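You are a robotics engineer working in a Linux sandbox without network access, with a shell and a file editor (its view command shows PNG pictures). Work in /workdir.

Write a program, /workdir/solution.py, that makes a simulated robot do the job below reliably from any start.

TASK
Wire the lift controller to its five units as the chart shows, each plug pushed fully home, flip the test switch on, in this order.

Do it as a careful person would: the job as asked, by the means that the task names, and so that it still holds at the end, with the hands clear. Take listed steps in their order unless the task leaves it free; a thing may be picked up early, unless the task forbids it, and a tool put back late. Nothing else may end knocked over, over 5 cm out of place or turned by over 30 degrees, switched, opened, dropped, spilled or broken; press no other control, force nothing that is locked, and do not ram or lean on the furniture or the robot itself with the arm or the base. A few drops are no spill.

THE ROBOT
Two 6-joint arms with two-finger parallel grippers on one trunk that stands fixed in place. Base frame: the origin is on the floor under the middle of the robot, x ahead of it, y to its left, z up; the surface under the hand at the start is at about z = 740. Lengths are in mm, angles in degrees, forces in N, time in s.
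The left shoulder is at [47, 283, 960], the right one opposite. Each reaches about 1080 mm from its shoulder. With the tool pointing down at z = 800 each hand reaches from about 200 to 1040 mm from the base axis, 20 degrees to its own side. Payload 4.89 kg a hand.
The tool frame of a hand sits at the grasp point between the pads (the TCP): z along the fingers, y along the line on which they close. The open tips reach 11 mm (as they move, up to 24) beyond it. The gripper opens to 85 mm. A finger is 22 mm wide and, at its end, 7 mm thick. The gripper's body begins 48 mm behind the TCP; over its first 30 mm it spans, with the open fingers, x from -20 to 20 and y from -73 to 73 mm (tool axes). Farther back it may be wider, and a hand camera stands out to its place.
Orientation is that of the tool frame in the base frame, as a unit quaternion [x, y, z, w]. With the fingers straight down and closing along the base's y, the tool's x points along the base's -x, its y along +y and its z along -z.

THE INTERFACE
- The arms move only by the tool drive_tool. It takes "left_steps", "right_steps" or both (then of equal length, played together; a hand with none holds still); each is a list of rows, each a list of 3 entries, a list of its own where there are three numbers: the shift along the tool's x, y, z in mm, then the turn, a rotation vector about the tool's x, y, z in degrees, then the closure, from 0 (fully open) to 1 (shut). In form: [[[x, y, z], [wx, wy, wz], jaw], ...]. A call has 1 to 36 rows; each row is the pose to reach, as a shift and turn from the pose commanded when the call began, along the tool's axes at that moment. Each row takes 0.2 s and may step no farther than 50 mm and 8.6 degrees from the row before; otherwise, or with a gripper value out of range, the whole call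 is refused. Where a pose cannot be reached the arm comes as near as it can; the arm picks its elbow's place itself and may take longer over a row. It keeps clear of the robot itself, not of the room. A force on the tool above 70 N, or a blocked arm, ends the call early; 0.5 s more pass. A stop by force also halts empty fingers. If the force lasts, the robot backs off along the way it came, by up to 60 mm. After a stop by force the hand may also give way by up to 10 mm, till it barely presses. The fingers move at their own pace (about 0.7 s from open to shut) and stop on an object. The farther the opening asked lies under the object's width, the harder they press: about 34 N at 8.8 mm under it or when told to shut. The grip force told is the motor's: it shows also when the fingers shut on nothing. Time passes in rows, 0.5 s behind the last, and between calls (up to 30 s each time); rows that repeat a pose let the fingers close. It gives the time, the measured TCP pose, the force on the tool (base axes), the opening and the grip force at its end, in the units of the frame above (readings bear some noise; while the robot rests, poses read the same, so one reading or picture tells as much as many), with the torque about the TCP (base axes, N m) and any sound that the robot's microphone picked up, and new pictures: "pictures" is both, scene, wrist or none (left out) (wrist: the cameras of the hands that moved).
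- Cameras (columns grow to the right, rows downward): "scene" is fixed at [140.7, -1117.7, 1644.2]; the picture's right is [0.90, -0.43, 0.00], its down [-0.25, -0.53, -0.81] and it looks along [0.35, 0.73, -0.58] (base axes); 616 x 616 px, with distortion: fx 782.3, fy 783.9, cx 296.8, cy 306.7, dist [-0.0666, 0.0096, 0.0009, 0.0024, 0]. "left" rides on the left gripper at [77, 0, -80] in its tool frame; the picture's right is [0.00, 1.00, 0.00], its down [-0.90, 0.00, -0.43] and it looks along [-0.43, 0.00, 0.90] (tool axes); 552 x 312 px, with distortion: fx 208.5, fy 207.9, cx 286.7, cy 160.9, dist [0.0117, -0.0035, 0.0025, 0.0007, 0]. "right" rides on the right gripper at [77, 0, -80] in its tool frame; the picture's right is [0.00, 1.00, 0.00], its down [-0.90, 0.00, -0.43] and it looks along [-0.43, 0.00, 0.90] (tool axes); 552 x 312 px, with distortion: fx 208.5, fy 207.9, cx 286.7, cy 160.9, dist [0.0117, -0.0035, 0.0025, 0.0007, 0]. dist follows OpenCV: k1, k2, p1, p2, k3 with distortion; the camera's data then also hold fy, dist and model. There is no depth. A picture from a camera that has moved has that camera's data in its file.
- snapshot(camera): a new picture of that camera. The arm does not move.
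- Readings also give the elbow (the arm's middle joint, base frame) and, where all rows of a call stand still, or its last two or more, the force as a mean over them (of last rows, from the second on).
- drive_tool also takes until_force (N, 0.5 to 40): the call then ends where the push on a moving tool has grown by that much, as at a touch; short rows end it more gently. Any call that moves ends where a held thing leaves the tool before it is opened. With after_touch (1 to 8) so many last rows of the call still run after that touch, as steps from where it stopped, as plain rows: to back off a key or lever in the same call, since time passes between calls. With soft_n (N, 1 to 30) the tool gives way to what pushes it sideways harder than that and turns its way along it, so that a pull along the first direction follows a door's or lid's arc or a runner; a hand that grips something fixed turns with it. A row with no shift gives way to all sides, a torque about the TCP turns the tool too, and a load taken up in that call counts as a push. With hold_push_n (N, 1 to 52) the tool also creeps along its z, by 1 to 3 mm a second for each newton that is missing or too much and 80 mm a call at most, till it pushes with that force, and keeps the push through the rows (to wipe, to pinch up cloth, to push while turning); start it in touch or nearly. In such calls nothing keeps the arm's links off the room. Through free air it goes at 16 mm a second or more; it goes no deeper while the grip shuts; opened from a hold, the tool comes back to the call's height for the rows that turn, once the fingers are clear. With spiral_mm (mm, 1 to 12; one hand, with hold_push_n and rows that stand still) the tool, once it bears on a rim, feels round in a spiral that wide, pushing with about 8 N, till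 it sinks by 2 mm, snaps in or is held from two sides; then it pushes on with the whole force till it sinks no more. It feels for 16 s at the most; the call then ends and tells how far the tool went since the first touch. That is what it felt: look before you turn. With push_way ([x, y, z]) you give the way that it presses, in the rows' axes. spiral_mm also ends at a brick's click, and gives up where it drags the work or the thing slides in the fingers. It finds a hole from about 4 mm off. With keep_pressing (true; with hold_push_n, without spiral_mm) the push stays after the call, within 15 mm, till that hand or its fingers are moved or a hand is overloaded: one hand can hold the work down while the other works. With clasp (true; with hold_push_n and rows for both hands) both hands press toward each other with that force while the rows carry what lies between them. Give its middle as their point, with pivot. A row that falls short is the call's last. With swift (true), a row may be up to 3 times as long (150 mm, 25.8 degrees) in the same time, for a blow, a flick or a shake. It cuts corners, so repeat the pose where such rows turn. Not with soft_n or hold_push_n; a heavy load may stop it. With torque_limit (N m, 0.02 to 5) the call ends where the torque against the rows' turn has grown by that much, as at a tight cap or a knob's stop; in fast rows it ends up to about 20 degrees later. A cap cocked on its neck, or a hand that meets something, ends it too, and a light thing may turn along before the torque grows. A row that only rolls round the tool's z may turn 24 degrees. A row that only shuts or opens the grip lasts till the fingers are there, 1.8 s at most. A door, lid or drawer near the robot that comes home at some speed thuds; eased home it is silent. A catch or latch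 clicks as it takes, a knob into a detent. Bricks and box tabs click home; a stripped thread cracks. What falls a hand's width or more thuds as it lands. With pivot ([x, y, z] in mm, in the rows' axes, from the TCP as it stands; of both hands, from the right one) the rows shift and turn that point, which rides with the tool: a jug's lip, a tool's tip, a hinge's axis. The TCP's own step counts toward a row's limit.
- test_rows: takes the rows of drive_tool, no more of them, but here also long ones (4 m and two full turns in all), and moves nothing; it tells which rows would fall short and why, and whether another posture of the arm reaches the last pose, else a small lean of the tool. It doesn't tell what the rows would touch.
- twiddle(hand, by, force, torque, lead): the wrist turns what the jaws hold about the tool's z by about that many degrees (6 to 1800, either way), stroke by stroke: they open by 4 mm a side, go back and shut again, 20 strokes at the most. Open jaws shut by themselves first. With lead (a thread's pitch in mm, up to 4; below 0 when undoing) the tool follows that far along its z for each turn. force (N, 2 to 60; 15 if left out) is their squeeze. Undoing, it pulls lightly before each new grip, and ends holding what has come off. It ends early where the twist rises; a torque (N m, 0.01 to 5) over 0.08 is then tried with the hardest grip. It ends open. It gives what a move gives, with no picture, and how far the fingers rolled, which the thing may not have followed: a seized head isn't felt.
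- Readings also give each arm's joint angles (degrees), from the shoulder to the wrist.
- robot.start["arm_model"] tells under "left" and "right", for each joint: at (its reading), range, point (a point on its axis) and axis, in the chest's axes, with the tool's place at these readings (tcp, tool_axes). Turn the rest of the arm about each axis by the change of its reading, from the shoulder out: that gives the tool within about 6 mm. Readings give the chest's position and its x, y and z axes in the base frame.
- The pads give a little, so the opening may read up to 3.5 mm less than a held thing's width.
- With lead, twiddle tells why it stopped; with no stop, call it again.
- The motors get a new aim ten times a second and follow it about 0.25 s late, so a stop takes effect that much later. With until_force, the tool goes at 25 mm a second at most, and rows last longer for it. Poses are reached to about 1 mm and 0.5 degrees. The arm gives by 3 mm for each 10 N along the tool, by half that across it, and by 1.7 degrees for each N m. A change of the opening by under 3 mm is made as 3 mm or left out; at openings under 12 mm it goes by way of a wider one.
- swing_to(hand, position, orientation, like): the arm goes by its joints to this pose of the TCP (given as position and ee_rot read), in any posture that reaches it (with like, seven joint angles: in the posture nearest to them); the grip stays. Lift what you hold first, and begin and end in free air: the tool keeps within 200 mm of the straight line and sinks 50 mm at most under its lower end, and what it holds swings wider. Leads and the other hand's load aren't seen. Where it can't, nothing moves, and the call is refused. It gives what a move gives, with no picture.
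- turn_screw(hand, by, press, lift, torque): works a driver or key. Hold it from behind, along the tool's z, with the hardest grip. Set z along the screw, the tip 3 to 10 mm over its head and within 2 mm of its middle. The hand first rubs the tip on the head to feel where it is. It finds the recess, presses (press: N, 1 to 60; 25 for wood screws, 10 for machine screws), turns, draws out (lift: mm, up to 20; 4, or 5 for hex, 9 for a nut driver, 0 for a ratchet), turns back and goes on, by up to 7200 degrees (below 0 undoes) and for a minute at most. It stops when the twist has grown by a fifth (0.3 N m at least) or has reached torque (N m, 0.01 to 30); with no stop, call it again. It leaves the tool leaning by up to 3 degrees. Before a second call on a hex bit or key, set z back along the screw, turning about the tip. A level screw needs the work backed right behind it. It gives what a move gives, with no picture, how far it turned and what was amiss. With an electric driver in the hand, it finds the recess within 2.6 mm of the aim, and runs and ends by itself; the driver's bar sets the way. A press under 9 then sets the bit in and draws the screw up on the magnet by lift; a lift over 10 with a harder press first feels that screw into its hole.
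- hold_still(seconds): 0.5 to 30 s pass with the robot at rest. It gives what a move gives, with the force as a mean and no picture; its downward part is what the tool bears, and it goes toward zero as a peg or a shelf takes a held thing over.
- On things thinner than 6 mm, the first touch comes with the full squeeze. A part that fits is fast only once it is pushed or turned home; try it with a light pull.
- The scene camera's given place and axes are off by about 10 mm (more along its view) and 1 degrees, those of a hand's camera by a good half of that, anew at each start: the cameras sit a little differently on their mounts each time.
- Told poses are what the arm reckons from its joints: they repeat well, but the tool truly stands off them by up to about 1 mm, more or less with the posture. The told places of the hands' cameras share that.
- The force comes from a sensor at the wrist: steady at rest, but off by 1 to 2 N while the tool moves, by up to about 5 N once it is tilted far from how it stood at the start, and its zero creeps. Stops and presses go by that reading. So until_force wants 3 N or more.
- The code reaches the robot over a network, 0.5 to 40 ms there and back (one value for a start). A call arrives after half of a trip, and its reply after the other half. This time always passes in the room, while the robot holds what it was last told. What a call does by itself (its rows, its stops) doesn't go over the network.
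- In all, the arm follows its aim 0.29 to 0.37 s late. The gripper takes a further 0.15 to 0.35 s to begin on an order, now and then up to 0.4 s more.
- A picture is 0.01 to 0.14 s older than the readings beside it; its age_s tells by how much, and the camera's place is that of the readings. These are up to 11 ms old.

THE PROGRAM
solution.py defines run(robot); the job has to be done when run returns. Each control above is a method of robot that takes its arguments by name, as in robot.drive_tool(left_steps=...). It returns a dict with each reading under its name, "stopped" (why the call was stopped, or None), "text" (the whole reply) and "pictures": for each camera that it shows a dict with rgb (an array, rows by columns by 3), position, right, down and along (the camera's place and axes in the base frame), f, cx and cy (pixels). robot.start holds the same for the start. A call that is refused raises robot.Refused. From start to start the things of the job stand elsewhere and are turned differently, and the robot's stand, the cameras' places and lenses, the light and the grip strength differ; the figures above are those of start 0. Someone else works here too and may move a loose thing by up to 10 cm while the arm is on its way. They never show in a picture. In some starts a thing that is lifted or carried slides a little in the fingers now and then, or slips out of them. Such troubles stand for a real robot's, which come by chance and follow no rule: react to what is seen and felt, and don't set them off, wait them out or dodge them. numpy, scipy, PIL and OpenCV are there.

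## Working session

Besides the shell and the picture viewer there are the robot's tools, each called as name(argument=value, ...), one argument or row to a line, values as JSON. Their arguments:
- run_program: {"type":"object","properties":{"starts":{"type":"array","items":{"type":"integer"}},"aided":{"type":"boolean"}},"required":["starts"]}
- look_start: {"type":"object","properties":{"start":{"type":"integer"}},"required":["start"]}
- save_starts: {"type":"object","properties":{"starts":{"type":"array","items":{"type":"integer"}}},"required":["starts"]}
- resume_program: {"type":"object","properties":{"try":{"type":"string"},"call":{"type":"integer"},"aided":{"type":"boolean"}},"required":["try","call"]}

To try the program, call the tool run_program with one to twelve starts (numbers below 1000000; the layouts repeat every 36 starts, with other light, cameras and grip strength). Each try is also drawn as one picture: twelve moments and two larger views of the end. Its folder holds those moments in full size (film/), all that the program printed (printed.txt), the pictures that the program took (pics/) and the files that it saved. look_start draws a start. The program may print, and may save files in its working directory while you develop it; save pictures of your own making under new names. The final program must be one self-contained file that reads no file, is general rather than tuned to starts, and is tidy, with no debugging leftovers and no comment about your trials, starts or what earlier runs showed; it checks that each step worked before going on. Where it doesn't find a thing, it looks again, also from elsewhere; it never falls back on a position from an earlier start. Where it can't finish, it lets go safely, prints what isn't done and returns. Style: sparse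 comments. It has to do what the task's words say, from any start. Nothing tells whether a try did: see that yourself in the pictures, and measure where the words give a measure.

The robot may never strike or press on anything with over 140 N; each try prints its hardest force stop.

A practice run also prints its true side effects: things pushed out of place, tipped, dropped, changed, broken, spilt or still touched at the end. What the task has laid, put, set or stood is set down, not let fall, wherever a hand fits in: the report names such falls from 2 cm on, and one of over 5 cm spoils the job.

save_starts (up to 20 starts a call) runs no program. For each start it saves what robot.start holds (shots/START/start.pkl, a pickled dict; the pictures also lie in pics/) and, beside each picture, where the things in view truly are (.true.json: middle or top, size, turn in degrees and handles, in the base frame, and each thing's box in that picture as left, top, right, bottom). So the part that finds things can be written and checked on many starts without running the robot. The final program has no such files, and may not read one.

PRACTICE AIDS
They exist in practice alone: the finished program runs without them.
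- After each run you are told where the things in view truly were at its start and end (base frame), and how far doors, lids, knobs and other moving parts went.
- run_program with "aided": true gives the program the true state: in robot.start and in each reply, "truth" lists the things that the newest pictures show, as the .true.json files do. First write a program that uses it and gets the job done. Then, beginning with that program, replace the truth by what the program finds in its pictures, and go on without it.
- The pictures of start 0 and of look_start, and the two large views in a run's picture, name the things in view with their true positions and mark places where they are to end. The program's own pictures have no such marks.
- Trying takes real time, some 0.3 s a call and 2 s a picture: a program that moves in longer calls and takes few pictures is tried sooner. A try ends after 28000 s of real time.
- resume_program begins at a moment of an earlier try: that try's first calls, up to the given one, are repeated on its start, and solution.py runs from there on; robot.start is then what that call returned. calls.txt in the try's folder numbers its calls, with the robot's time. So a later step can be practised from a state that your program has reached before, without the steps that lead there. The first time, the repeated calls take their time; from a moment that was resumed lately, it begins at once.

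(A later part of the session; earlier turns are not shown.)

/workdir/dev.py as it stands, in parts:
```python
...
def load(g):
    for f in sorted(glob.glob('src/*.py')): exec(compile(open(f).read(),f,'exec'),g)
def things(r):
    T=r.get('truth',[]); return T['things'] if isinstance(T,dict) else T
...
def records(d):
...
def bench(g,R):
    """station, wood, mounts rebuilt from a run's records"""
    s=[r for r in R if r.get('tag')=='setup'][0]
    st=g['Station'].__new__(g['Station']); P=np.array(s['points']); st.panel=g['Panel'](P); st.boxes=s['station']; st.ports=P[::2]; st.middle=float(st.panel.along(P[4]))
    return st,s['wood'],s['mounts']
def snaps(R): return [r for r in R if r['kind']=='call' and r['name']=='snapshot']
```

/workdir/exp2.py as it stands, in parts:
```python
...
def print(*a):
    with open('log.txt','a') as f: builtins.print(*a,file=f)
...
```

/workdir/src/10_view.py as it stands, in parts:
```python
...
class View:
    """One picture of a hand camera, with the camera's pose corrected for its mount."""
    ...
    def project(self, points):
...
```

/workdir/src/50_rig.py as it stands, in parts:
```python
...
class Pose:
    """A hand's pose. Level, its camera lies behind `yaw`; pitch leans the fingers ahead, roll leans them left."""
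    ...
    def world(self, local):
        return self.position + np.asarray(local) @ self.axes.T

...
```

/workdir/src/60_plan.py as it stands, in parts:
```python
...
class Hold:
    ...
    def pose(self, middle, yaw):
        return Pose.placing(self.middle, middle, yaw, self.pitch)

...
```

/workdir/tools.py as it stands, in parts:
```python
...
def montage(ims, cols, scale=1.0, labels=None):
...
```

```bash
cd /workdir && python3 brief.py 011
```

```text
##### runs/011_start0

10 29s JOYSTICK purple left plug: short 0.14 bite 4.59 ang 89,13,0 g14.8/34.3 e0.2 e-0.6 push[-3.65 -1.34 -0.11] e-1.0 LAYDOWN
25 83s TILT blue right plug: short -0.44 bite 7.03 ang -88,3,0 g14.8/33.9 e-0.6 e-0.8 <snap> push[ 0.14 -0.52 1.05] seat 0.4
36 117s JOYSTICK purple left plug: short 0.34 bite 4.35 ang 49,13,0 g14.8/34.5 e0.4 e-0.8 push[-1.05 -0.99 2.41] eNone LAYDOWN STOP(the held thing left the tool; the co) CARRYSTOP 0.0 [-1.3 -0.9 -1.7]
51 152s JOYSTICK purple left tow: tow purple [715.21 305.61 764. ] [14.1 0. 0. ] -> [595.21 305.61 765.5 ] [8.16 0. 0. ] 0.22 -10.0
53 157s BEACON orange left plug: short 0.64 bite 1.96 ang 79,3,-13 g14.8/33.9 e1.2 LAYDOWN
64 186s BEACON orange left plug: short -0.2 bite 5.67 ang 86,8,0 g14.8/33.4 e1.2 e-0.4 <snap> push[ 0.82 -0.64 1.67] seat 0.4
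75 217s port 4 red left plug: short 0.06 bite 6.53 ang 92,3,0 g14.8/34.0 e-0.4 e-1.2 push[-3.61 -0.75 0.89] e-1.2 LAYDOWN
92 286s port 4 red right plug: short 0.46 bite 6.12 ang 49,3,0 g14.8/34.4 e-0.0 e-0.2 push[-3.49 -0.4 2.53] e0.4 LAYDOWN
110 338s port 4 red right tow: tow red [ 540.27 -137.45 764. ] [53.7 0. 0. ] -> [ 644.19 -197.45 765.5 ] [99.53 0. 0. ] 0.96 0.0
123 365s port 3 orange right plug: short 0.76 bite 5.82 ang -102,3,-0 g14.8/33.6 e0.8 e0.6 <snap> push[ 1.13 -0.29 0.11] seat 0.4
136 407s JOYSTICK purple left tow: tow purple [715.25 304.94 764. ] [14.9 0. 0. ] -> [611.33 244.94 765.5 ] [33.1 0. 0. ] 0.47 -10.0  no cord 20.4
142 416s port 4 red right plug: short 6.76 bite -0.15 ang 96,3,0 g14.5/33.9 e0.6 LAYDOWN
156 447s port 1 purple right plug: short 3.76 bite 2.83 ang -84,3,-0 g14.8/33.9 e-1.6 CARRYSTOP 14.8 [ 1.1 -3.1 -2.2] LAYDOWN CARRYSTOP 14.8 [ 3.6 -6.5 -3. ]
171 479s HORN green right plug: short 0.06 bite 6.54 ang -80,3,0 g14.8/33.4 e-0.6 e-0.4 <snap> push[ 0.94 -0.53 0.52] seat 0.2
182 517s STOP red right plug: short 0.16 bite 6.43 ang -49,3,-0 g14.8/33.7 e-0.0 e-0.4 <snap> push[ 0.57 -0.67 1.02] seat 0.4
193 554s port 5 green right plug: short 3.36 bite 3.22 ang 99,3,-0 g14.8/33.8 e-0.4 e-0.6 push[-3.73 -1.11 -1.8 ] e-0.4 LAYDOWN
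213 631s JOYSTICK purple left tow: tow purple [697.23 307.34 764. ] [6.31 0. 0. ] -> [581.32 338.4 765.5 ] [-6.57 0. 0. ] 0.0 -10.0
215 636s port 1 purple right plug: short 1.16 bite 5.41 ang -110,4,0 g14.8/33.8 e7.2 e6.8 push[-9.33 -1.97 5.59] e7.2 LAYDOWN
232 701s port 2 blue left plug: short 0.16 bite 6.4 ang 118,3,0 g14.8/33.9 e-0.4 e-1.8 <snap> push[ 2.72 -0.59 0.88] seat 0.2
245 742s port 4 red right plug: short -0.24 bite 6.86 ang 61,3,-0 g14.8/33.8 e-0.4 e0.4 push[-3.75 -0.24 3.31] e-0.2 LAYDOWN END ['port 1', 'JOYSTICK', 'port 4', 'port 5'] False (796s)
##### runs/011_start11

10 30s JOYSTICK purple left plug: short -0.06 bite 4.65 ang 155,13,0 g14.9/31.7 e0.6 e-0.2 <snap> push[ 1.53 -0.39 0.95] seat 1.0
21 67s port 2 blue left plug: short -0.44 bite 7.03 ang 65,3,0 g14.9/32.2 e-0.0 e-0.4 <snap> push[ 0.35 -0.57 2.13] seat 0.4
34 112s port 1 purple left tow: tow purple [761.26 204.49 764. ] [-80.8 0. 0. ] -> [612.76 352.98 765.5 ] [-70.63 0. 0. ] 0.91 0.5
46 142s port 1 purple left plug: short 2.48 bite -1.42 ang -33,18,9 g14.9/31.8 e-0.4 LAYDOWN
60 174s port 1 purple left tow: tow purple [723.46 109.26 764. ] [-76.48 0. 0. ] -> [723.46 29.26 765.5 ] [-6.48 0. 0. ] 0.89 -4.5
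72 200s port 3 orange right plug: short 0.4 bite 0.78 ang -85,3,18 g14.4/31.6 e0.6 LAYDOWN
85 230s HORN green right plug: short -0.18 bite 4.92 ang -88,3,5 g14.9/31.8 e-0.6 e-1.8 push[-1.18 0.48 3.13] e-0.2 LAYDOWN
100 278s TILT blue right plug: short -0.64 bite 7.23 ang -60,3,-0 g14.9/31.7 e-0.6 e-1.0 <snap> push[1.55 0.43 0.93] seat 1.0
111 310s STOP red right plug: short -0.24 bite 6.81 ang -93,3,0 g14.9/31.6 e-0.0 e-0.6 <snap> push[1.5 0.45 1.47] seat 1.6
122 346s port 3 orange left plug: short 0.46 bite 6.13 ang -72,3,-0 g14.9/31.8 e0.8 e0.4 <snap> push[-0.58 -0.64 1.68] seat 0.8
135 384s HORN green right plug: short 0.16 bite 6.45 ang -65,3,0 g14.9/31.6 e-0.4 e-0.8 <snap> push[0.46 0.81 1.79] seat 0.8
146 412s port 5 green left plug: short -0.58 bite 5.32 ang 94,3,-5 g14.9/32.1 e-0.6 e-1.2 push[-2.55 -0.74 2.97] e-0.8 LAYDOWN
163 478s port 5 green left plug: short 0.36 bite 6.2 ang 90,3,0 g14.9/31.6 e-0.6 e-0.8 push[-1.94 -0.9 2.42] e-1.0 LAYDOWN
180 543s port 4 red left plug: short 3.86 bite 2.75 ang 89,3,0 g14.9/31.7 e-0.2 e-0.6 <snap> push[ 0.64 -0.7 1.06] seat 0.6
194 581s port 5 green left tow: tow green [733.16 225.24 764. ] [30.65 0. 0. ] -> [663.88 185.24 765.5 ] [9.47 0. 0. ] 0.88 0.0
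207 607s BEACON orange left plug: short -0.3 bite 5.85 ang 71,8,0 g14.9/32.1 e0.8 e0.6 <snap> push[ 0.31 -0.44 0.87] seat 0.8
218 640s port 5 green left plug: short -0.24 bite 6.84 ang 112,3,0 g14.9/31.9 e-0.8 e-2.0 push[-1.88 -0.73 2.5 ] e-1.8 LAYDOWN
235 704s port 1 purple left plug: short -0.24 bite 6.83 ang -37,3,0 g14.9/31.5 e-0.2 CARRYSTOP 14.9 [ 1.9 -3.8 -3.1] LAYDOWN
250 747s port 5 green left plug: short 13.86 bite -7.25 ang 111,3,0 g28.8/1.3 END ['port 1', 'port 5'] False (767s)
##### runs/011_start2

10 31s HORN green right plug: short -0.14 bite 6.69 ang -84,3,0 g14.8/33.9 e-0.6 e0.4 <snap> push[-0.21 -0.12 0.51] seat 0.8
21 64s port 2 blue left plug: short -0.14 bite 6.72 ang 89,3,-0 g14.8/34.1 e-0.2 e0.8 push[-4.17 0.15 0.07] e0.2 LAYDOWN
39 134s port 2 blue left plug: short 0.06 bite 6.49 ang 29,3,-0 g14.8/34.2 e-0.4 e0.2 <snap> push[0.34 1.59 1.29] seat 0.4
52 175s JOYSTICK purple left plug: short 0.14 bite 2.5 ang 87,3,-13 g14.8/34.0 e-0.2 LAYDOWN
63 205s BEACON orange left plug: short 0.0 bite 5.6 ang 90,8,-0 g14.8/34.3 e0.8 e1.8 <snap> push[-1.37 1.06 0.05] seat -0.2
74 237s JOYSTICK purple left plug: short -0.16 bite 4.64 ang 86,13,0 g14.8/33.5 e-0.8 e0.2 <snap> push[ 0.38 0.62 -0.58] seat -0.0
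85 285s STOP red right plug: short -0.54 bite 7.1 ang -82,3,-0 g14.8/33.8 e-0.6 e-0.4 <snap> push[-0.13 -1.32 1.02] seat 0.6
96 324s TILT blue right plug: short 0.86 bite 5.71 ang -95,3,0 g14.8/33.5 e-0.4 e-0.0 <snap> push[ 0.12 -0.63 0.59] seat 0.6
107 361s port 3 orange right plug: short 7.76 bite -1.17 ang -94,3,-0 g22.4/0.9
117 380s port 4 red left plug: short -0.14 bite 6.68 ang 101,3,-0 g14.8/34.0 e-0.2 e0.6 <snap> push[0.24 0.2 0.48] seat 0.4
130 428s port 3 orange right plug: short 3.66 bite 2.94 ang -91,3,0 g14.8/33.4 e-1.4 e-1.0 <snap> push[2.19 0.38 0.24] seat 0.6
144 470s port 1 purple left tow: tow purple [702.29 -57.38 764. ] [-80.33 0. 0. ] -> [553.8 91.11 765.5 ] [-48.45 0. 0. ] 0.93 -0.5 STOP(the force on the tool passed its lim)
157 500s port 1 purple left plug: STOP(the force on the tool changed by as ) short 3.96 bite 2.63 ang -71,3,0 g14.8/33.7 e-0.2 e-0.6 push[-4.28 -0.78 0.42] e-1.0 LAYDOWN STOP(the force on the tool changed by as )
176 570s port 5 green left plug: short -0.04 bite 6.6 ang 108,3,-0 g14.8/34.2 e-0.6 e0.8 push[-4.51 0.36 2.02] e-0.6 LAYDOWN
193 651s port 1 purple left tow: tow purple [673.18 303.74 764. ] [67.4 0. 0. ] -> [673.18 423.74 765.5 ] [73.57 0. 0. ] 0.98 1.0
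203 675s port 1 purple left plug: STOP(the force on the tool changed by as ) short 7.56 bite -0.93 ang -165,3,-0 g21.6/0.0
213 698s port 5 green left plug: short -0.14 bite 6.73 ang 41,3,0 g14.8/34.0 e-0.4 e1.2 push[-4.99 0.1 -1.18] e0.2 LAYDOWN END ['port 1', 'port 5'] False (774s)
##### runs/011_start24

10 29s STOP red right plug: short 0.06 bite 6.52 ang -87,3,-0 g14.8/31.9 e0.4 e-0.4 push[-3.95 -1.25 -1.42] e0.2 LAYDOWN
25 93s STOP red right plug: short -0.34 bite 6.91 ang -39,3,-0 g14.8/32.3 e-0.2 e-0.2 push[-2.67 0.15 2.51] e-0.6 LAYDOWN
40 142s BEACON orange right tow: tow orange [685.75 -42.3 764. ] [70.03 0. 0. ] -> [ 537.26 -190.79 765.5 ] [57.16 0. 0. ] 1.0 1.5
53 173s JOYSTICK purple left plug: short -0.29 bite 3.04 ang 82,13,-5 g14.8/32.3 e-0.4 e-0.8 <snap> push[ 0.83 -0.8 1.41] seat 0.4
64 202s BEACON orange right tow: tow orange [583.63 -84.59 764. ] [47.39 0. 0. ] -> [ 529.28 -287.44 765.5 ] [57.54 0. 0. ] 0.99 1.5
77 233s HORN green right plug: short -0.14 bite 6.73 ang -11,3,-0 g14.8/31.2 e-0.2 e-0.4 <snap> push[ 0.43 -0.25 1.23] seat 0.2
88 269s BEACON orange right tow: tow orange [ 577.06 -207.48 764. ] [64.83 0. 0. ] -> [ 661.91 -292.33 765.5 ] [100.56 0. 0. ] 0.98 7.5
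98 294s port 3 orange right plug: short 0.18 bite 3.56 ang 21,18,-0 g14.8/31.6 eNone e0.8 <snap> push[-1.68 -0.01 1.9 ] seat 0.8
111 340s TILT blue right plug: short 3.86 bite 2.74 ang -99,3,-0 g14.8/31.7 e-0.2 e-1.2 <snap> push[ 0.75 -0.82 1.64] seat 0.4
123 374s STOP red right tow: tow red [ 638.22 -408.09 764. ] [-88.05 0. 0. ] -> [ 638.22 -358.09 765.5 ] [-90.39 0. 0. ] 0.92 0.5
133 397s STOP red right plug: short -0.44 bite 7.01 ang -106,3,0 g14.8/31.5 e0.4 e-0.2 push[-4.46 -1.72 -2.02] e-0.2 LAYDOWN
148 453s STOP red right plug: short 0.06 bite 6.48 ang -92,3,0 g14.8/32.0 e-0.0 e-0.4 push[-2.07 -0.24 2.55] e-0.6 LAYDOWN
163 497s port 2 blue left plug: short 0.46 bite 6.12 ang 87,3,-0 g14.8/31.6 e0.2 e-0.8 <snap> push[ 0.95 -0.15 0.91] seat 0.8
176 536s BEACON orange left plug: short 0.44 bite 2.23 ang 104,3,-13 g14.8/31.9 e0.6 LAYDOWN
190 581s port 4 red left plug: short 3.76 bite 2.81 ang 72,3,0 g14.8/32.2 e1.0 e-0.6 <snap> push[ 0.73 -0.35 1.03] seat 0.4
204 619s STOP red right tow: tow red [ 629.28 -330.9 764. ] [64.69 0. 0. ] -> [ 604.28 -287.6 765.5 ] [91.29 0. 0. ] 0.96 2.5
214 641s port 5 green right plug:
218 649s port 5 green right plug:
222 657s port 5 green right plug:
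226 664s port 1 purple right plug: short 3.46 bite 3.16 ang -88,3,0 g14.8/32.2 e0.4 e-0.0 <snap> push[ 1.48 -0.37 -1.61] seat -0.4
240 709s STOP red right plug: short -0.14 bite 6.73 ang -58,3,0 g14.8/31.6 e-0.6 e-0.2 push[-3.64 -1.29 -1.42] e0.2 LAYDOWN END ['BEACON', 'STOP', 'port 5'] False (765s)
##### runs/011_start31

10 28s JOYSTICK purple left plug: short 0.41 bite 2.38 ang 86,13,-5 g14.8/34.0 e-1.0 e-1.2 <snap> push[5.65 0.35 1.78] seat -0.0
21 61s TILT blue right plug: short 0.36 bite 6.24 ang -86,3,0 g14.8/33.2 e-0.4 e-0.2 <snap> push[0.27 0.33 0.47] seat 0.2
32 92s BEACON orange left plug: short 0.3 bite 5.33 ang 95,8,-0 g14.8/34.1 e0.2 e0.4 <snap> push[ 0.52 -0.01 0.23] seat 0.2
43 124s STOP red right plug: short -0.04 bite 6.61 ang -77,3,-0 g14.8/34.3 e-0.4 e0.2 <snap> push[0.4 0.02 1.1 ] seat 0.4
54 153s HORN green right plug: short -0.53 bite 3.89 ang -86,3,9 g14.8/34.2 e-0.4 e-0.0 <snap> push[0.31 0.24 0.19] seat -0.2
65 188s port 3 orange right plug: short 8.76 bite -2.18 ang -104,3,-0 g21.9/1.0
75 207s port 3 orange right plug: short 8.66 bite -2.04 ang -102,3,-0 g21.6/0.2
85 226s port 3 orange left tow: tow orange [655.73 -67.11 764. ] [-75.24 0. 0. ] -> [710.09 135.74 765.5 ] [-85.01 0. 0. ] 0.95 0.5
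98 257s port 3 orange right plug: short 3.66 bite 2.9 ang -111,3,-0 g14.8/33.7 e5.4 e6.4 push[-11.85 0.06 6.18] e7.0 LAYDOWN
116 320s port 3 orange right plug: short -0.34 bite 6.93 ang -86,3,-0 g14.8/34.4 e0.4 e0.8 <snap> push[-0.75 0.38 2. ] seat 0.8
129 357s port 5 green right plug: short 3.26 bite 3.35 ang 132,3,-0 g14.8/33.7 e0.6 e1.4 push[-5.7 0.72 1.83] e1.6 LAYDOWN
148 432s port 1 purple right plug: short 4.06 bite 2.51 ang -102,3,-0 g14.8/33.4 e-1.0 e-0.0 push[-2.81 0.17 2.51] e-0.2 LAYDOWN
166 490s port 1 purple right plug: short -0.34 bite 6.94 ang -120,3,0 g14.8/33.9 e0.2 e1.2 push[-2.18 0.13 2.85] e0.8 LAYDOWN
183 544s port 1 purple left tow: tow purple [670.58 69.1 764. ] [70.37 0. 0. ] -> [554.67 100.15 765.5 ] [106.09 0. 0. ] 0.95 1.0
193 569s port 4 red right plug: short 8.06 bite -1.48 ang 144,3,-0 g21.6/0.2
203 592s port 4 red right plug: short 8.06 bite -1.46 ang 145,3,-0 g21.6/0.3
213 615s port 1 purple right plug: short 3.66 bite 2.92 ang -103,3,-0 g14.8/34.0 e-0.6 e0.2 push[-3.29 0.7 2.83] e-0.0 LAYDOWN
231 672s port 4 red right tow: tow red [ 709.51 -219.8 764. ] [67.85 0. 0. ] -> [ 709.51 -429.8 765.5 ] [57.92 0. 0. ] 0.96 -1.5
241 699s port 2 blue right plug: short 0.06 bite 6.54 ang 106,3,0 g14.8/34.4 e0.2 e0.6 <snap> push[ 0.13 0.51 -0.03] seat 0.2
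254 735s port 4 red right tow: tow red [ 647.41 -362.6 764. ] [64.89 0. 0. ] -> [ 678.47 -478.51 765.5 ] [68.58 0. 0. ] 0.94 -1.0 END ['port 1', 'port 4', 'port 5'] False (759s)
##### runs/011_start7

10 31s JOYSTICK purple left plug: short -0.06 bite 4.69 ang 85,13,-0 g14.7/29.2 e-0.0 e-0.4 <snap> push[-0.24 -0.68 0.73] seat -0.4
21 60s STOP red right plug: short 0.26 bite 6.31 ang -74,3,-0 g14.7/29.3 e0.2 e-0.8 <snap> push[1.38 0.43 1.52] seat 0.6
32 94s port 1 purple right plug: short -0.34 bite 6.95 ang -90,3,0 g14.7/29.2 e-0.4 e-1.8 <snap> push[1.67 0.38 1.34] seat 0.4
45 135s BEACON orange left plug: short 0.8 bite 4.76 ang 82,8,0 g14.7/28.7 e0.8 e0.8 push[-5.08 0.15 -0.53] e-0.0 LAYDOWN
61 194s port 3 orange right plug: short 3.16 bite 3.42 ang -89,3,0 g14.7/28.5 e-0.2 e1.4 <snap> push[ 0.31 0.45 -0.19] seat 0.4
75 236s port 2 blue left plug: short 0.06 bite 6.53 ang 90,3,-0 g14.7/29.1 e-1.4 e-1.0 <snap> push[ 0.84 -0.27 0.85] seat 0.4
88 278s HORN green right plug: short 4.46 bite 2.15 ang -91,3,0 g14.7/28.9 e1.6 e0.8 <snap> push[ 0.44 0.42 -1.26] seat 0.4
100 313s TILT blue right plug: short 0.26 bite 6.31 ang -90,3,-0 g14.7/28.5 e-0.0 e-1.2 <snap> push[1.42 0.3 0.97] seat 0.6
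111 345s BEACON orange left plug: short -0.5 bite 6.04 ang 104,8,-0 g14.7/29.1 e-0.2 e-1.0 push[-5.07 -0.66 1.45] e-1.4 LAYDOWN
126 412s port 4 red left plug: short 2.56 bite 4.03 ang 93,3,0 g14.7/28.6 e-0.4 e2.8 <snap> push[-1.53 -0.31 -0.34] seat -0.0
140 452s BEACON orange left tow: tow orange [589.65 323.38 764. ] [78.36 0. 0. ] -> [533.08 266.81 765.5 ] [57.93 0. 0. ] 0.98 0.5
151 475s port 5 green left plug: short -0.04 bite 6.61 ang 74,3,0 g15.7/29.1 e0.6 CARRYSTOP 15.2 [ 3.5  4.  -1.4] LAYDOWN
165 514s port 5 green left plug: short 3.86 bite 2.76 ang 63,3,-0 g14.7/28.7 e-0.2 e-0.2 <snap> push[-0.2 0.05 1.7 ] seat -0.0
179 559s BEACON orange left plug: short 0.5 bite 5.15 ang 99,8,0 g14.7/28.9 e0.4 e-0.0 push[-5.24 -0.7 -2.96] e0.8 LAYDOWN
194 620s BEACON orange left plug: short -0.1 bite 5.74 ang 66,8,0 g14.7/28.8 e-0.0 e1.0 push[-5.94 -0.61 0.46] e0.2 LAYDOWN
209 682s BEACON orange left tow: tow orange [567.59 288.1 764. ] [98.12 0. 0. ] -> [567.59 238.1 765.5 ] [97.7 0. 0. ] 0.99 0.0
219 704s BEACON orange left plug: short -0.4 bite 5.95 ang 92,8,0 g14.7/28.9 e-0.0 e1.4 push[-5.77 -2.32 1.27] e-0.0 LAYDOWN END ['BEACON'] False (768s)
```

```bash
cd /workdir && cat > t17.py <<'EOF'
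from dev import *
import sys
load(globals())
for d in sorted(glob.glob(f'runs/{sys.argv[1]}*')):
    R=records(d); print('##',d)
    for i,r in enumerate(R):
        if r['kind']=='call' and r['args'].get('spiral_mm'):
            rep=r['reply']; side='left' if 'left_steps' in r['args'] else 'right'
            ins=[q for q in R[:i] if q.get('tag')=='inspect'][-1]
            pre=[q for q in R[:i] if q['kind']=='call' and q['name']=='snapshot'][-1]['reply']
            post=[q for q in R[i:] if q['kind']=='call' and q['name']=='snapshot'][0]['reply']
            prev=[q for q in R[:i] if q['kind']=='call'][-1]['reply']
            def T(s):
                c=[t for t in things(s) if 'plug' in t['name'] and t['name'].startswith(ins['colour'])]
                if not c: return None
                t=min(c,key=lambda t:np.linalg.norm(np.array(t['centre'])-s[side+'_position']))
                return {k:v for k,v in t.items() if k in('turn','turned','tilt','name')}
            st=rep['stopped']
            print(r['n'],side,ins['colour'],'SNAP' if 'snap' in rep['text'] else '----','%.1fs'%(rep['clock']-prev['clock']),np.array(rep[side+'_wrist_force']),np.array(rep[side+'_torque']),T(pre),T(post),'|',(st or '')[:140])
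EOF
python3 t17.py 011 | cut -c1-400 | head -80
```

```text
## runs/011_start0Traceback (most recent call last):
  File "/workdir/t17.py", line 19, in <module>
    print(r['n'],side,ins['colour'],'SNAP' if 'snap' in rep['text'] else '----','%.1fs'%(rep['clock']-prev['clock']),np.array(rep[side+'_wrist_force']),np.array(rep[side+'_torque']),T(pre),T(post),'|',(st or '')[:140])
                                                                                                                                                                                      ~^^^^^
  File "/workdir/t17.py", line 16, in T
    t=min(c,key=lambda t:np.linalg.norm(np.array(t['centre'])-s[side+'_position']))
  File "/workdir/t17.py", line 16, in <lambda>
    t=min(c,key=lambda t:np.linalg.norm(np.array(t['centre'])-s[side+'_position']))
                                                              ~^^^^^^^^^^^^^^^^^^
KeyError: 'left_position'
```

```bash
cd /workdir && sed -i "s/-s\[side+'_position'\]/-rep[side+'_position']/" t17.py && python3 t17.py 011 | cut -c1-400 | head -80; python3 - <<'EOF'
from dev import *
R=records('runs/011_start7')
s=snaps(R)[-1]['reply']
for t in things(s): print({k:(v if k!='corners' else len(v)) for k,v in t.items()})
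EOF
```

```text
## runs/011_start0
18 left purple ---- 18.0s [-7.8  6.  -3.5] [0.11 0.06 0.2 ] {'name': 'purple plug', 'tilt': 90} {'name': 'purple plug', 'tilt': 90} | 
33 right blue SNAP 4.4s [-1.3  0.2 -0.9] [-0.02  0.01  0.  ] {'name': 'blue plug', 'tilt': 90} {'name': 'blue plug', 'tilt': 89} | stopped in row 3 (right hand): it sank and bears again, or is held from two sides; the commanded pose is now the measured one
44 left purple ---- 6.7s [-1.9 -1.   0. ] [ 0.08 -0.12  0.03] {'name': 'purple plug', 'tilt': 90} {'name': 'purple plug', 'tilt': 85} | stopped in row 3 (left hand): it sank and bears again, or is held from two sides; the commanded pose is now the measured one
72 left orange SNAP 5.0s [-2.6 -0.9 -0.9] [ 0.1  -0.07  0.02] {'name': 'orange plug', 'tilt': 91} {'name': 'orange plug', 'tilt': 87} | stopped in row 3 (left hand): it sank and bears again, or is held from two sides; the commanded pose is now the measured one
84 left red ---- 17.8s [-13.4   2.4  -1.8] [0.   0.12 0.08] {'name': 'red plug', 'tilt': 90} {'name': 'red plug', 'tilt': 90} | 
101 right red ---- 6.1s [-2.  -0.3 -0.4] [ 0.01 -0.07  0.  ] {'name': 'red plug', 'tilt': 90} {'name': 'red plug', 'tilt': 85} | stopped in row 3 (right hand): it sank and bears again, or is held from two sides; the commanded pose is now the measured one
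132 right orange SNAP 4.7s [-1.9 -0.4 -0.4] [-0.02 -0.03  0.03] {'name': 'orange plug', 'tilt': 90} {'name': 'orange plug', 'tilt': 90} | stopped in row 3 (right hand): it sank and bears again, or is held from two sides; the commanded pose is now the measured one
179 right green SNAP 5.5s [-2.9  0.  -0.7] [-0.06 -0.06  0.03] {'name': 'green plug', 'tilt': 90} {'name': 'green plug', 'tilt': 89} | stopped in row 3 (right hand): it sank and bears again, or is held from two sides; the commanded pose is now the measured one
190 right red SNAP 4.7s [-2.2  1.1 -0.7] [-0.06 -0.19  0.04] {'name': 'red plug', 'tilt': 91} {'name': 'red plug', 'tilt': 88} | stopped in row 3 (right hand): it sank and bears again, or is held from two sides; the commanded pose is now the measured one
203 right green ---- 17.8s [-3.2 11.5 -6.6] [0.16 0.14 0.32] {'name': 'green plug', 'tilt': 90} {'name': 'green plug', 'tilt': 93} | 
224 right purple ---- 17.6s [-8.9  2.6  0.3] [-0.17  0.01  0.07] {'name': 'purple plug', 'tilt': 96} {'name': 'purple plug', 'tilt': 97} | 
241 left blue SNAP 4.9s [-1.2 -0.2 -0.4] [ 0.04 -0.03 -0.01] {'name': 'blue plug', 'tilt': 90} {'name': 'blue plug', 'tilt': 89} | stopped in row 3 (left hand): it sank and bears again, or is held from two sides; the commanded pose is now the measured one
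254 right red ---- 6.9s [-1.4  0.4 -0.7] [-0.08 -0.12  0.03] {'name': 'red plug', 'tilt': 90} {'name': 'red plug', 'tilt': 84} | stopped in row 3 (right hand): it sank and bears again, or is held from two sides; the commanded pose is now the measured one
## runs/011_start11
18 left purple SNAP 4.5s [-2.   2.   1.8] [-0.15 -0.02  0.05] {'name': 'purple plug', 'tilt': 89} {'name': 'purple plug', 'tilt': 88} | stopped in row 3 (left hand): it sank and bears again, or is held from two sides; the commanded pose is now the measured one
30 left blue SNAP 4.9s [-1.9  0.5 -0.6] [-0.03 -0.06 -0.01] {'name': 'blue plug', 'tilt': 90} {'name': 'blue plug', 'tilt': 86} | stopped in row 3 (left hand): it sank and bears again, or is held from two sides; the commanded pose is now the measured one
93 right green ---- 6.6s [-0.7 -0.2  1. ] [ 0.    0.   -0.01] {'name': 'green plug', 'tilt': 90} {'name': 'green plug', 'tilt': 85} | stopped in row 3 (right hand): it sank and bears again, or is held from two sides; the commanded pose is now the measured one
108 right blue SNAP 4.5s [-2.  -0.5  0.5] [ 0.08 -0.04 -0.01] {'name': 'blue plug', 'tilt': 89} {'name': 'blue plug', 'tilt': 88} | stopped in row 3 (right hand): it sank and bears again, or is held from two sides; the commanded pose is now the measured one
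119 right red SNAP 4.9s [-2.2  0.4  0. ] [ 0.    0.1  -0.01] {'name': 'red plug', 'tilt': 90} {'name': 'red plug', 'tilt': 87} | stopped in row 3 (right hand): it sank and bears again, or is held from two sides; the commanded pose is now the measured one
131 left orange SNAP 5.9s [-1.  -0.3 -1.4] [ 0.06  0.01 -0.01] {'name': 'orange plug', 'tilt': 90} {'name': 'orange plug', 'tilt': 87} | stopped in row 3 (left hand): it sank and bears again, or is held from two sides; the commanded pose is now the measured one
143 right green SNAP 4.9s [ 0.7 -0.3  0.3] [0.01 0.02 0.  ] {'name': 'green plug', 'tilt': 90} {'name': 'green plug', 'tilt': 86} | stopped in row 3 (right hand): it sank and bears again, or is held from two sides; the commanded pose is now the measured one
155 left green ---- 6.1s [-1.6  1.1 -1. ] [-0.06 -0.08 -0.03] {'name': 'green plug', 'tilt': 90} {'name': 'green plug', 'tilt': 85} | stopped in row 3 (left hand): it sank and bears again, or is held from two sides; the commanded pose is now the measured one
172 left green ---- 6.7s [-1.3  1.1 -0.7] [-0.09 -0.05  0.  ] {'name': 'green plug', 'tilt': 90} {'name': 'green plug', 'tilt': 84} | stopped in row 3 (left hand): it sank and bears again, or is held from two sides; the commanded pose is now the measured one
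190 left red SNAP 4.4s [-2.1  0.5 -0.5] [-0.16 -0.05 -0.03] {'name': 'red plug', 'tilt': 90} {'name': 'red plug', 'tilt': 88} | stopped in row 3 (left hand): it sank and bears again, or is held from two sides; the commanded pose is now the measured one
215 left orange SNAP 5.2s [-1.1 -0.2 -1.4] [-0.01 -0.02 -0.02] {'name': 'orange plug', 'tilt': 90} {'name': 'orange plug', 'tilt': 88} | stopped in row 3 (left hand): it sank and bears again, or is held from two sides; the commanded pose is now the measured one
227 left green ---- 6.6s [-1.4  0.1 -1. ] [ 0.02 -0.02 -0.04] {'name': 'green plug', 'tilt': 90} {'name': 'green plug', 'tilt': 85} | stopped in row 3 (left hand): it sank and bears again, or is held from two sides; the commanded pose is now the measured one
## runs/011_start2
18 right green SNAP 5.3s [-0.7  0.5  1.1] [-0.02  0.11  0.01] {'name': 'green plug', 'tilt': 90} {'name': 'green plug', 'tilt': 88} | stopped in row 3 (right hand): it sank and bears again, or is held from two sides; the commanded pose is now the measured one
30 left blue ---- 17.7s [-9.8  7.8  8.3] [ 0.15 -0.11  0.27] {'name': 'blue plug', 'tilt': 90} {'name': 'blue plug', 'tilt': 91} | 
48 left blue SNAP 9.2s [-2.6  0.2 -0.3] [-0.03 -0.05  0.  ] {'name': 'blue plug', 'tilt': 90} {'name': 'blue plug', 'tilt': 89} | stopped in row 3 (left hand): it sank and bears again, or is held from two sides; the commanded pose is now the measured one
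71 left orange SNAP 4.6s [-1.9  1.  -0.2] [-0.03  0.01  0.05] {'name': 'orange plug', 'tilt': 90} {'name': 'orange plug', 'tilt': 90} | stopped in row 3 (left hand): it sank and bears again, or is held from two sides; the commanded pose is now the measured one
82 left purple SNAP 18.5s [-1.4  0.5  0. ] [-0.04  0.07  0.01] {'name': 'purple plug', 'tilt': 90} {'name': 'purple plug', 'tilt': 90} | stopped in row 3 (left hand): it sank and bears again, or is held from two sides; the commanded pose is now the measured one
93 right red SNAP 6.0s [-1.3  0.6  0.6] [-0.03 -0.05  0.01] {'name': 'red plug', 'tilt': 90} {'name': 'red plug', 'tilt': 89} | stopped in row 3 (right hand): it sank and bears again, or is held from two sides; the commanded pose is now the measured one
104 right blue SNAP 5.3s [-1.8 -0.2  0.9] [-0.01 -0.01 -0.01] {'name': 'blue plug', 'tilt': 90} {'name': 'blue plug', 'tilt': 89} | stopped in row 3 (right hand): it sank and bears again, or is held from two sides; the commanded pose is now the measured one
126 left red SNAP 11.9s [-1.   0.8  0.4] [-0.15 -0.04  0.  ] {'name': 'red plug', 'tilt': 90} {'name': 'red plug', 'tilt': 89} | stopped in row 3 (left hand): it sank and bears again, or is held from two sides; the commanded pose is now the measured one
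140 right orange SNAP 5.3s [-0.9  0.3  1.1] [0.02 0.04 0.04] {'name': 'orange plug', 'tilt': 87} {'name': 'orange plug', 'tilt': 89} | stopped in row 3 (right hand): it sank and bears again, or is held from two sides; the commanded pose is now the measured one
167 left purple ---- 18.1s [-16.1   8.2   3.9] [0.07 0.15 0.25] {'name': 'purple plug', 'tilt': 90} {'name': 'purple plug', 'tilt': 90} | 
185 left green ---- 18.0s [-10.5  -0.3   4.4] [-0.1   0.   -0.04] {'name': 'green plug', 'tilt': 90} {'name': 'green plug', 'tilt': 87} | 
222 left green ---- 17.8s [-4.3 -6.3 -6.3] [-0.14  0.12 -0.22] {'name': 'green plug', 'tilt': 90} {'name': 'green plug', 'tilt': 93} | 
## runs/011_start24
18 right red ---- 18.1s [-12.2  -1.5  -1.6] [-0.06  0.24 -0.04] {'name': 'red plug', 'tilt': 90} {'name': 'red plug', 'tilt': 93} | 
33 right red ---- 11.1s [-2.  -0.6  0.4] [-0.04 -0.04  0.  ] {'name': 'red plug', 'tilt': 88} {'name': 'red plug', 'tilt': 84} | stopped in row 3 (right hand): it sank and bears again, or is held from two sides; the commanded pose is now the measured one
61 left purple SNAP 4.8s [-1.4  0.2 -0.4] [0.04 0.09 0.04] {'name': 'purple plug', 'tilt': 90} {'name': 'purple plug', 'tilt': 88} | stopped in row 3 (left hand): it sank and bears again, or is held from two sides; the commanded pose is now the measured one
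85 right green SNAP 5.3s [-1.5 -0.6  0.2] [-0.03 -0.11 -0.01] {'name': 'green plug', 'tilt': 89} {'name': 'green plug', 'tilt': 87} | stopped in row 3 (right hand): it sank and bears again, or is held from two sides; the commanded pose is now the measured one
107 right orange SNAP 5.5s [-2.   0.2 -0.7] [-0.01 -0.04  0.01] {'name': 'orange plug', 'tilt': 90} {'name': 'orange plug', 'tilt': 86} | stopped in row 3 (right hand): it sank and bears again, or is held from two sides; the commanded pose is now the measured one
120 right blue SNAP 5.1s [-2.  0. -1.] [-0.03 -0.01 -0.01] {'name': 'blue plug', 'tilt': 90} {'name': 'blue plug', 'tilt': 87} | stopped in row 3 (right hand): it sank and bears again, or is held from two sides; the commanded pose is now the measured one
141 right red ---- 17.9s [ -5.    7.7 -10.7] [0.1  0.33 0.24] {'name': 'red plug', 'tilt': 90} {'name': 'red plug', 'tilt': 91} | 
156 right red ---- 6.6s [-1.4 -1.4  0.1] [ 0.06 -0.08 -0.04] {'name': 'red plug', 'tilt': 90} {'name': 'red plug', 'tilt': 85} | stopped in row 3 (right hand): it sank and bears again, or is held from two sides; the commanded pose is now the measured one
172 left blue SNAP 4.9s [-2.1 -0.1 -1. ] [ 0.   -0.01 -0.01] {'name': 'blue plug', 'tilt': 92} {'name': 'blue plug', 'tilt': 88} | stopped in row 3 (left hand): it sank and bears again, or is held from two sides; the commanded pose is now the measured one
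200 left red SNAP 4.8s [-1.5 -1.1 -0.8] [-0.01  0.   -0.04] {'name': 'red plug', 'tilt': 95} {'name': 'red plug', 'tilt': 90} | stopped in row 3 (left hand): it sank and bears again, or is held from two sides; the commanded pose is now the measured one
236 right purple SNAP 7.7s [-1.6 -0.1 -0.9] [-0.06  0.04  0.  ] {'name': 'purple plug', 'tilt': 98} {'name': 'purple plug', 'tilt': 90} | stopped in row 3 (right hand): it sank and bears again, or is held from two sides; the commanded pose is now the measured one
248 right red ---- 18.1s [-8.  -4.7 -0.5] [-0.13  0.14 -0.18] {'name': 'red plug', 'tilt': 92} {'name': 'red plug', 'tilt': 93} | 
## runs/011_start31
18 left purple SNAP 8.7s [-1.4 -0.3  0. ] [-0.01 -0.15  0.05] {'name': 'purple plug', 'tilt': 90} {'name': 'purple plug', 'tilt': 90} | stopped in row 3 (left hand): it sank and bears again, or is held from two sides; the commanded pose is now the measured one
29 right blue SNAP 4.3s [-2.   0.1  0. ] [-0.06 -0.03  0.01] {'name': 'blue plug', 'tilt': 90} {'name': 'blue plug', 'tilt': 89} | stopped in row 3 (right hand): it sank and bears again, or is held from two sides; the commanded pose is now the measured one
40 left orange SNAP 4.7s [-2.1  0.4 -0.7] [-0.03 -0.02  0.01] {'name': 'orange plug', 'tilt': 90} {'name': 'orange plug', 'tilt': 90} | stopped in row 3 (left hand): it sank and bears again, or is held from two sides; the commanded pose is now the measured one
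51 right red SNAP 4.8s [-2.9 -0.1  0. ] [-0.11 -0.08  0.  ] {'name': 'red plug', 'tilt': 90} {'name': 'red plug', 'tilt': 88} | stopped in row 3 (right hand): it sank and bears again, or is held from two sides; the commanded pose is now the measured one
62 right green SNAP 4.6s [-2.8  0.7 -0.5] [-0.05  0.01  0.03] {'name': 'green plug', 'tilt': 90} {'name': 'green plug', 'tilt': 90} | stopped in row 3 (right hand): it sank and bears again, or is held from two sides; the commanded pose is now the measured one
108 right orange ---- 17.2s [-6.6  2.7 -0.9] [-0.06  0.12  0.1 ] {'name': 'orange plug', 'tilt': 96} {'name': 'orange plug', 'tilt': 107} | 
125 right orange SNAP 5.1s [-2.   0.1 -0.8] [ 0.05 -0.09  0.04] {'name': 'orange plug', 'tilt': 90} {'name': 'orange plug', 'tilt': 87} | stopped in row 3 (right hand): it sank and bears again, or is held from two sides; the commanded pose is now the measured one
139 right green ---- 17.6s [-7.4  3.5 -1.1] [0.07 0.15 0.12] {'name': 'green plug', 'tilt': 90} {'name': 'green plug', 'tilt': 87} | 
158 right purple ---- 6.9s [-2.   0.4 -0.1] [ 0.05 -0.12  0.04] {'name': 'purple plug', 'tilt': 90} {'name': 'purple plug', 'tilt': 84} | stopped in row 3 (right hand): it sank and bears again, or is held from two sides; the commanded pose is now the measured one
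175 right purple ---- 6.4s [-3.4  0.3 -0.2] [-0.05 -0.06  0.05] {'name': 'purple plug', 'tilt': 73} {'name': 'purple plug', 'tilt': 74} | stopped in row 3 (right hand): it sank and bears again, or is held from two sides; the commanded pose is now the measured one
223 right purple ---- 6.8s [-2.2  0.6 -0.2] [ 0.03 -0.17  0.04] {'name': 'purple plug', 'tilt': 85} {'name': 'purple plug', 'tilt': 83} | stopped in row 3 (right hand): it sank and bears again, or is held from two sides; the commanded pose is now the measured one
250 right blue SNAP 4.2s [-2.9  0.  -0.8] [ 0.01 -0.08  0.05] {'name': 'blue plug', 'tilt': 89} {'name': 'blue plug', 'tilt': 90} | stopped in row 3 (right hand): it sank and bears again, or is held from two sides; the commanded pose is now the measured one
## runs/011_start7
18 left purple SNAP 4.6s [-1.   0.2  0.5] [-0.01  0.1   0.  ] {'name': 'purple plug', 'tilt': 90} {'name': 'purple plug', 'tilt': 90} | stopped in row 3 (left hand): it sank and bears again, or is held from two sides; the commanded pose is now the measured one
29 right red SNAP 4.8s [-0.8 -1.1 -0.6] [ 0.08  0.01 -0.03] {'name': 'red plug', 'tilt': 93} {'name': 'red plug', 'tilt': 89} | stopped in row 3 (right hand): it sank and bears again, or is held from two sides; the commanded pose is now the measured one
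41 right purple SNAP 5.2s [-1.7  0.4 -0.7] [0.03 0.   0.03] {'name': 'purple plug', 'tilt': 90} {'name': 'purple plug', 'tilt': 88} | stopped in row 3 (right hand): it sank and bears again, or is held from two sides; the commanded pose is now the measured one
53 left orange ---- 17.9s [-5.7 -9.1 -1. ] [-0.19  0.22 -0.3 ] {'name': 'orange plug', 'tilt': 90} {'name': 'orange plug', 'tilt': 90} | 
71 right orange SNAP 4.8s [ 0.6 -1.3  0. ] [0.19 0.15 0.  ] {'name': 'orange plug', 'tilt': 93} {'name': 'orange plug', 'tilt': 89} | stopped in row 3 (right hand): it sank and bears again, or is held from two sides; the commanded pose is now the measured one
84 left blue SNAP 4.9s [-1.8  0.3 -0.9] [-0.02  0.03  0.05] {'name': 'blue plug', 'tilt': 90} {'name': 'blue plug', 'tilt': 89} | stopped in row 3 (left hand): it sank and bears again, or is held from two sides; the commanded pose is now the measured one
97 right green SNAP 6.0s [-1.5 -0.8 -0.3] [0.07 0.05 0.01] {'name': 'green plug', 'tilt': 97} {'name': 'green plug', 'tilt': 91} | stopped in row 3 (right hand): it sank and bears again, or is held from two sides; the commanded pose is now the measured one
108 right blue SNAP 5.5s [-2.5 -0.1 -0.2] [ 0.04 -0.07  0.  ] {'name': 'blue plug', 'tilt': 93} {'name': 'blue plug', 'tilt': 89} | stopped in row 3 (right hand): it sank and bears again, or is held from two sides; the commanded pose is now the measured one
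119 left orange ---- 17.9s [-5.4  8.2 -7.7] [0.2  0.42 0.24] {'name': 'orange plug', 'tilt': 90} {'name': 'orange plug', 'tilt': 87} | 
136 left red SNAP 5.3s [-1.2 -1.6 -0.4] [ 0.01  0.04 -0.05] {'name': 'red plug', 'tilt': 92} {'name': 'red plug', 'tilt': 89} | stopped in row 3 (left hand): it sank and bears again, or is held from two sides; the commanded pose is now the measured one
175 left green SNAP 4.8s [ 0.3 -0.4 -0.2] [ 0.01  0.01 -0.06] {'name': 'green plug', 'tilt': 90} {'name': 'green plug', 'tilt': 87} | stopped in row 3 (left hand): it sank and bears again, or is held from two sides; the commanded pose is now the measured one
187 left orange ---- 17.9s [-9.1  4.6  4.2] [0.07 0.17 0.13] {'name': 'orange plug', 'tilt': 90} {'name': 'orange plug', 'tilt': 94} | 
202 left orange ---- 17.9s [-11.2  -4.6   3.3] [-0.12  0.19 -0.19] {'name': 'orange plug', 'tilt': 95} {'name': 'orange plug', 'tilt': 90} | 
{'name': 'red lead', 'centre': [619.0, -219.0, 756.0], 'corners': 4, 'top_z': 784.0}
{'name': 'red plug', 'centre': [749.0, -45.0, 785.0], 'size': [15.0, 15.0, 52.0], 'yaw': -82.0, 'tilt': 91, 'foot_top_z': [775.0, 794.0]}
{'name': 'red plug', 'centre': [748.0, -375.0, 784.0], 'size': [15.0, 15.0, 52.0], 'yaw': 102.0, 'tilt': 92, 'foot_top_z': [775.0, 794.0]}
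{'name': 'blue lead', 'centre': [616.0, -121.0, 760.0], 'corners': 4, 'top_z': 784.0}
{'name': 'blue plug', 'centre': [749.0, 45.0, 784.0], 'size': [15.0, 15.0, 52.0], 'yaw': -88.0, 'tilt': 92, 'foot_top_z': [773.0, 796.0]}
{'name': 'blue plug', 'centre': [749.0, -285.0, 785.0], 'size': [15.0, 15.0, 52.0], 'yaw': -91.0, 'tilt': 91, 'foot_top_z': [774.0, 795.0]}
{'name': 'green lead', 'centre': [635.0, -66.0, 765.0], 'corners': 4, 'top_z': 786.0}
{'name': 'green plug', 'centre': [748.0, -89.0, 786.0], 'size': [15.0, 15.0, 52.0], 'yaw': -110.0, 'tilt': 89, 'foot_top_z': [777.0, 794.0]}
{'name': 'green plug', 'centre': [749.0, -195.0, 785.0], 'size': [15.0, 15.0, 52.0], 'yaw': 91.0, 'tilt': 91, 'foot_top_z': [774.0, 795.0]}
{'name': 'orange lead', 'centre': [634.0, 106.0, 764.0], 'corners': 4, 'top_z': 785.0}
{'name': 'orange plug', 'centre': [749.0, -1.0, 785.0], 'size': [15.0, 15.0, 52.0], 'yaw': -90.0, 'tilt': 91, 'foot_top_z': [774.0, 795.0]}
{'name': 'orange plug', 'centre': [645.0, 362.0, 747.0], 'size': [15.0, 15.0, 52.0], 'yaw': -27.0, 'tilt': 90, 'foot_top_z': [739.0, 756.0]}
{'name': 'purple lead', 'centre': [641.0, 158.0, 760.0], 'corners': 4, 'top_z': 784.0}
{'name': 'purple plug', 'centre': [748.0, 89.0, 785.0], 'size': [15.0, 15.0, 52.0], 'yaw': -91.0, 'tilt': 91, 'foot_top_z': [775.0, 794.0]}
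{'name': 'purple plug', 'centre': [748.0, 344.0, 784.0], 'size': [15.0, 15.0, 52.0], 'yaw': -61.0, 'tilt': 92, 'foot_top_z': [776.0, 793.0]}
{'name': 'test switch', 'centre': [815.0, -75.0, 833.0], 'handles': [[815.0, -75.0, 840.0]], 'moves': 'turns', 'axis': [0.0, 0.0, -1.0], 'pivot': [815.0, -75.0, 822.0], 'now': 0.0, 'shut_open': [0.0, 90.0]}
```

```bash
cd /workdir && cat > t18.py <<'EOF'
from dev import *
import sys
load(globals())
ims=[];lab=[]
for d in sorted(glob.glob(f'runs/{sys.argv[1]}*')):
    R=records(d); st,wood,M=bench(globals(),R)
    for i,r in enumerate(R):
        if r['kind']=='call' and r['args'].get('spiral_mm'):
            rep=r['reply']; side='left' if 'left_steps' in r['args'] else 'right'
            ins=[q for q in R[:i] if q.get('tag')=='inspect'][-2]
            k=[j for j,q in enumerate(R) if q is ins][0]
            pre=[q for q in R[:k] if q['kind']=='call' and q['name']=='snapshot'][-1]['reply']
            P=ins['pose']; pose=Pose(P['position'],P['yaw'],P['pitch'],P['roll'])
            v=View(side,pre['pictures'][side],M[side])
            u=v.project(pose.world([-10,0,17])).astype(int); im=cv2.resize(v.rgb[u[1]-35:u[1]+35,u[0]-20:u[0]+20,::-1].astype(np.uint8),None,fx=4,fy=4,interpolation=cv2.INTER_CUBIC)
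            ims.append(im[::-1,::-1].copy()); lab.append(f"{d[14:]}:{r['n']} {'ok' if 'snap' in rep['text'] else 'FAIL'}")
cv2.imwrite('tmp/a.png',montage(ims[:44],11,1,lab))
EOF
python3 t18.py 011
```

```text
(no output)
```

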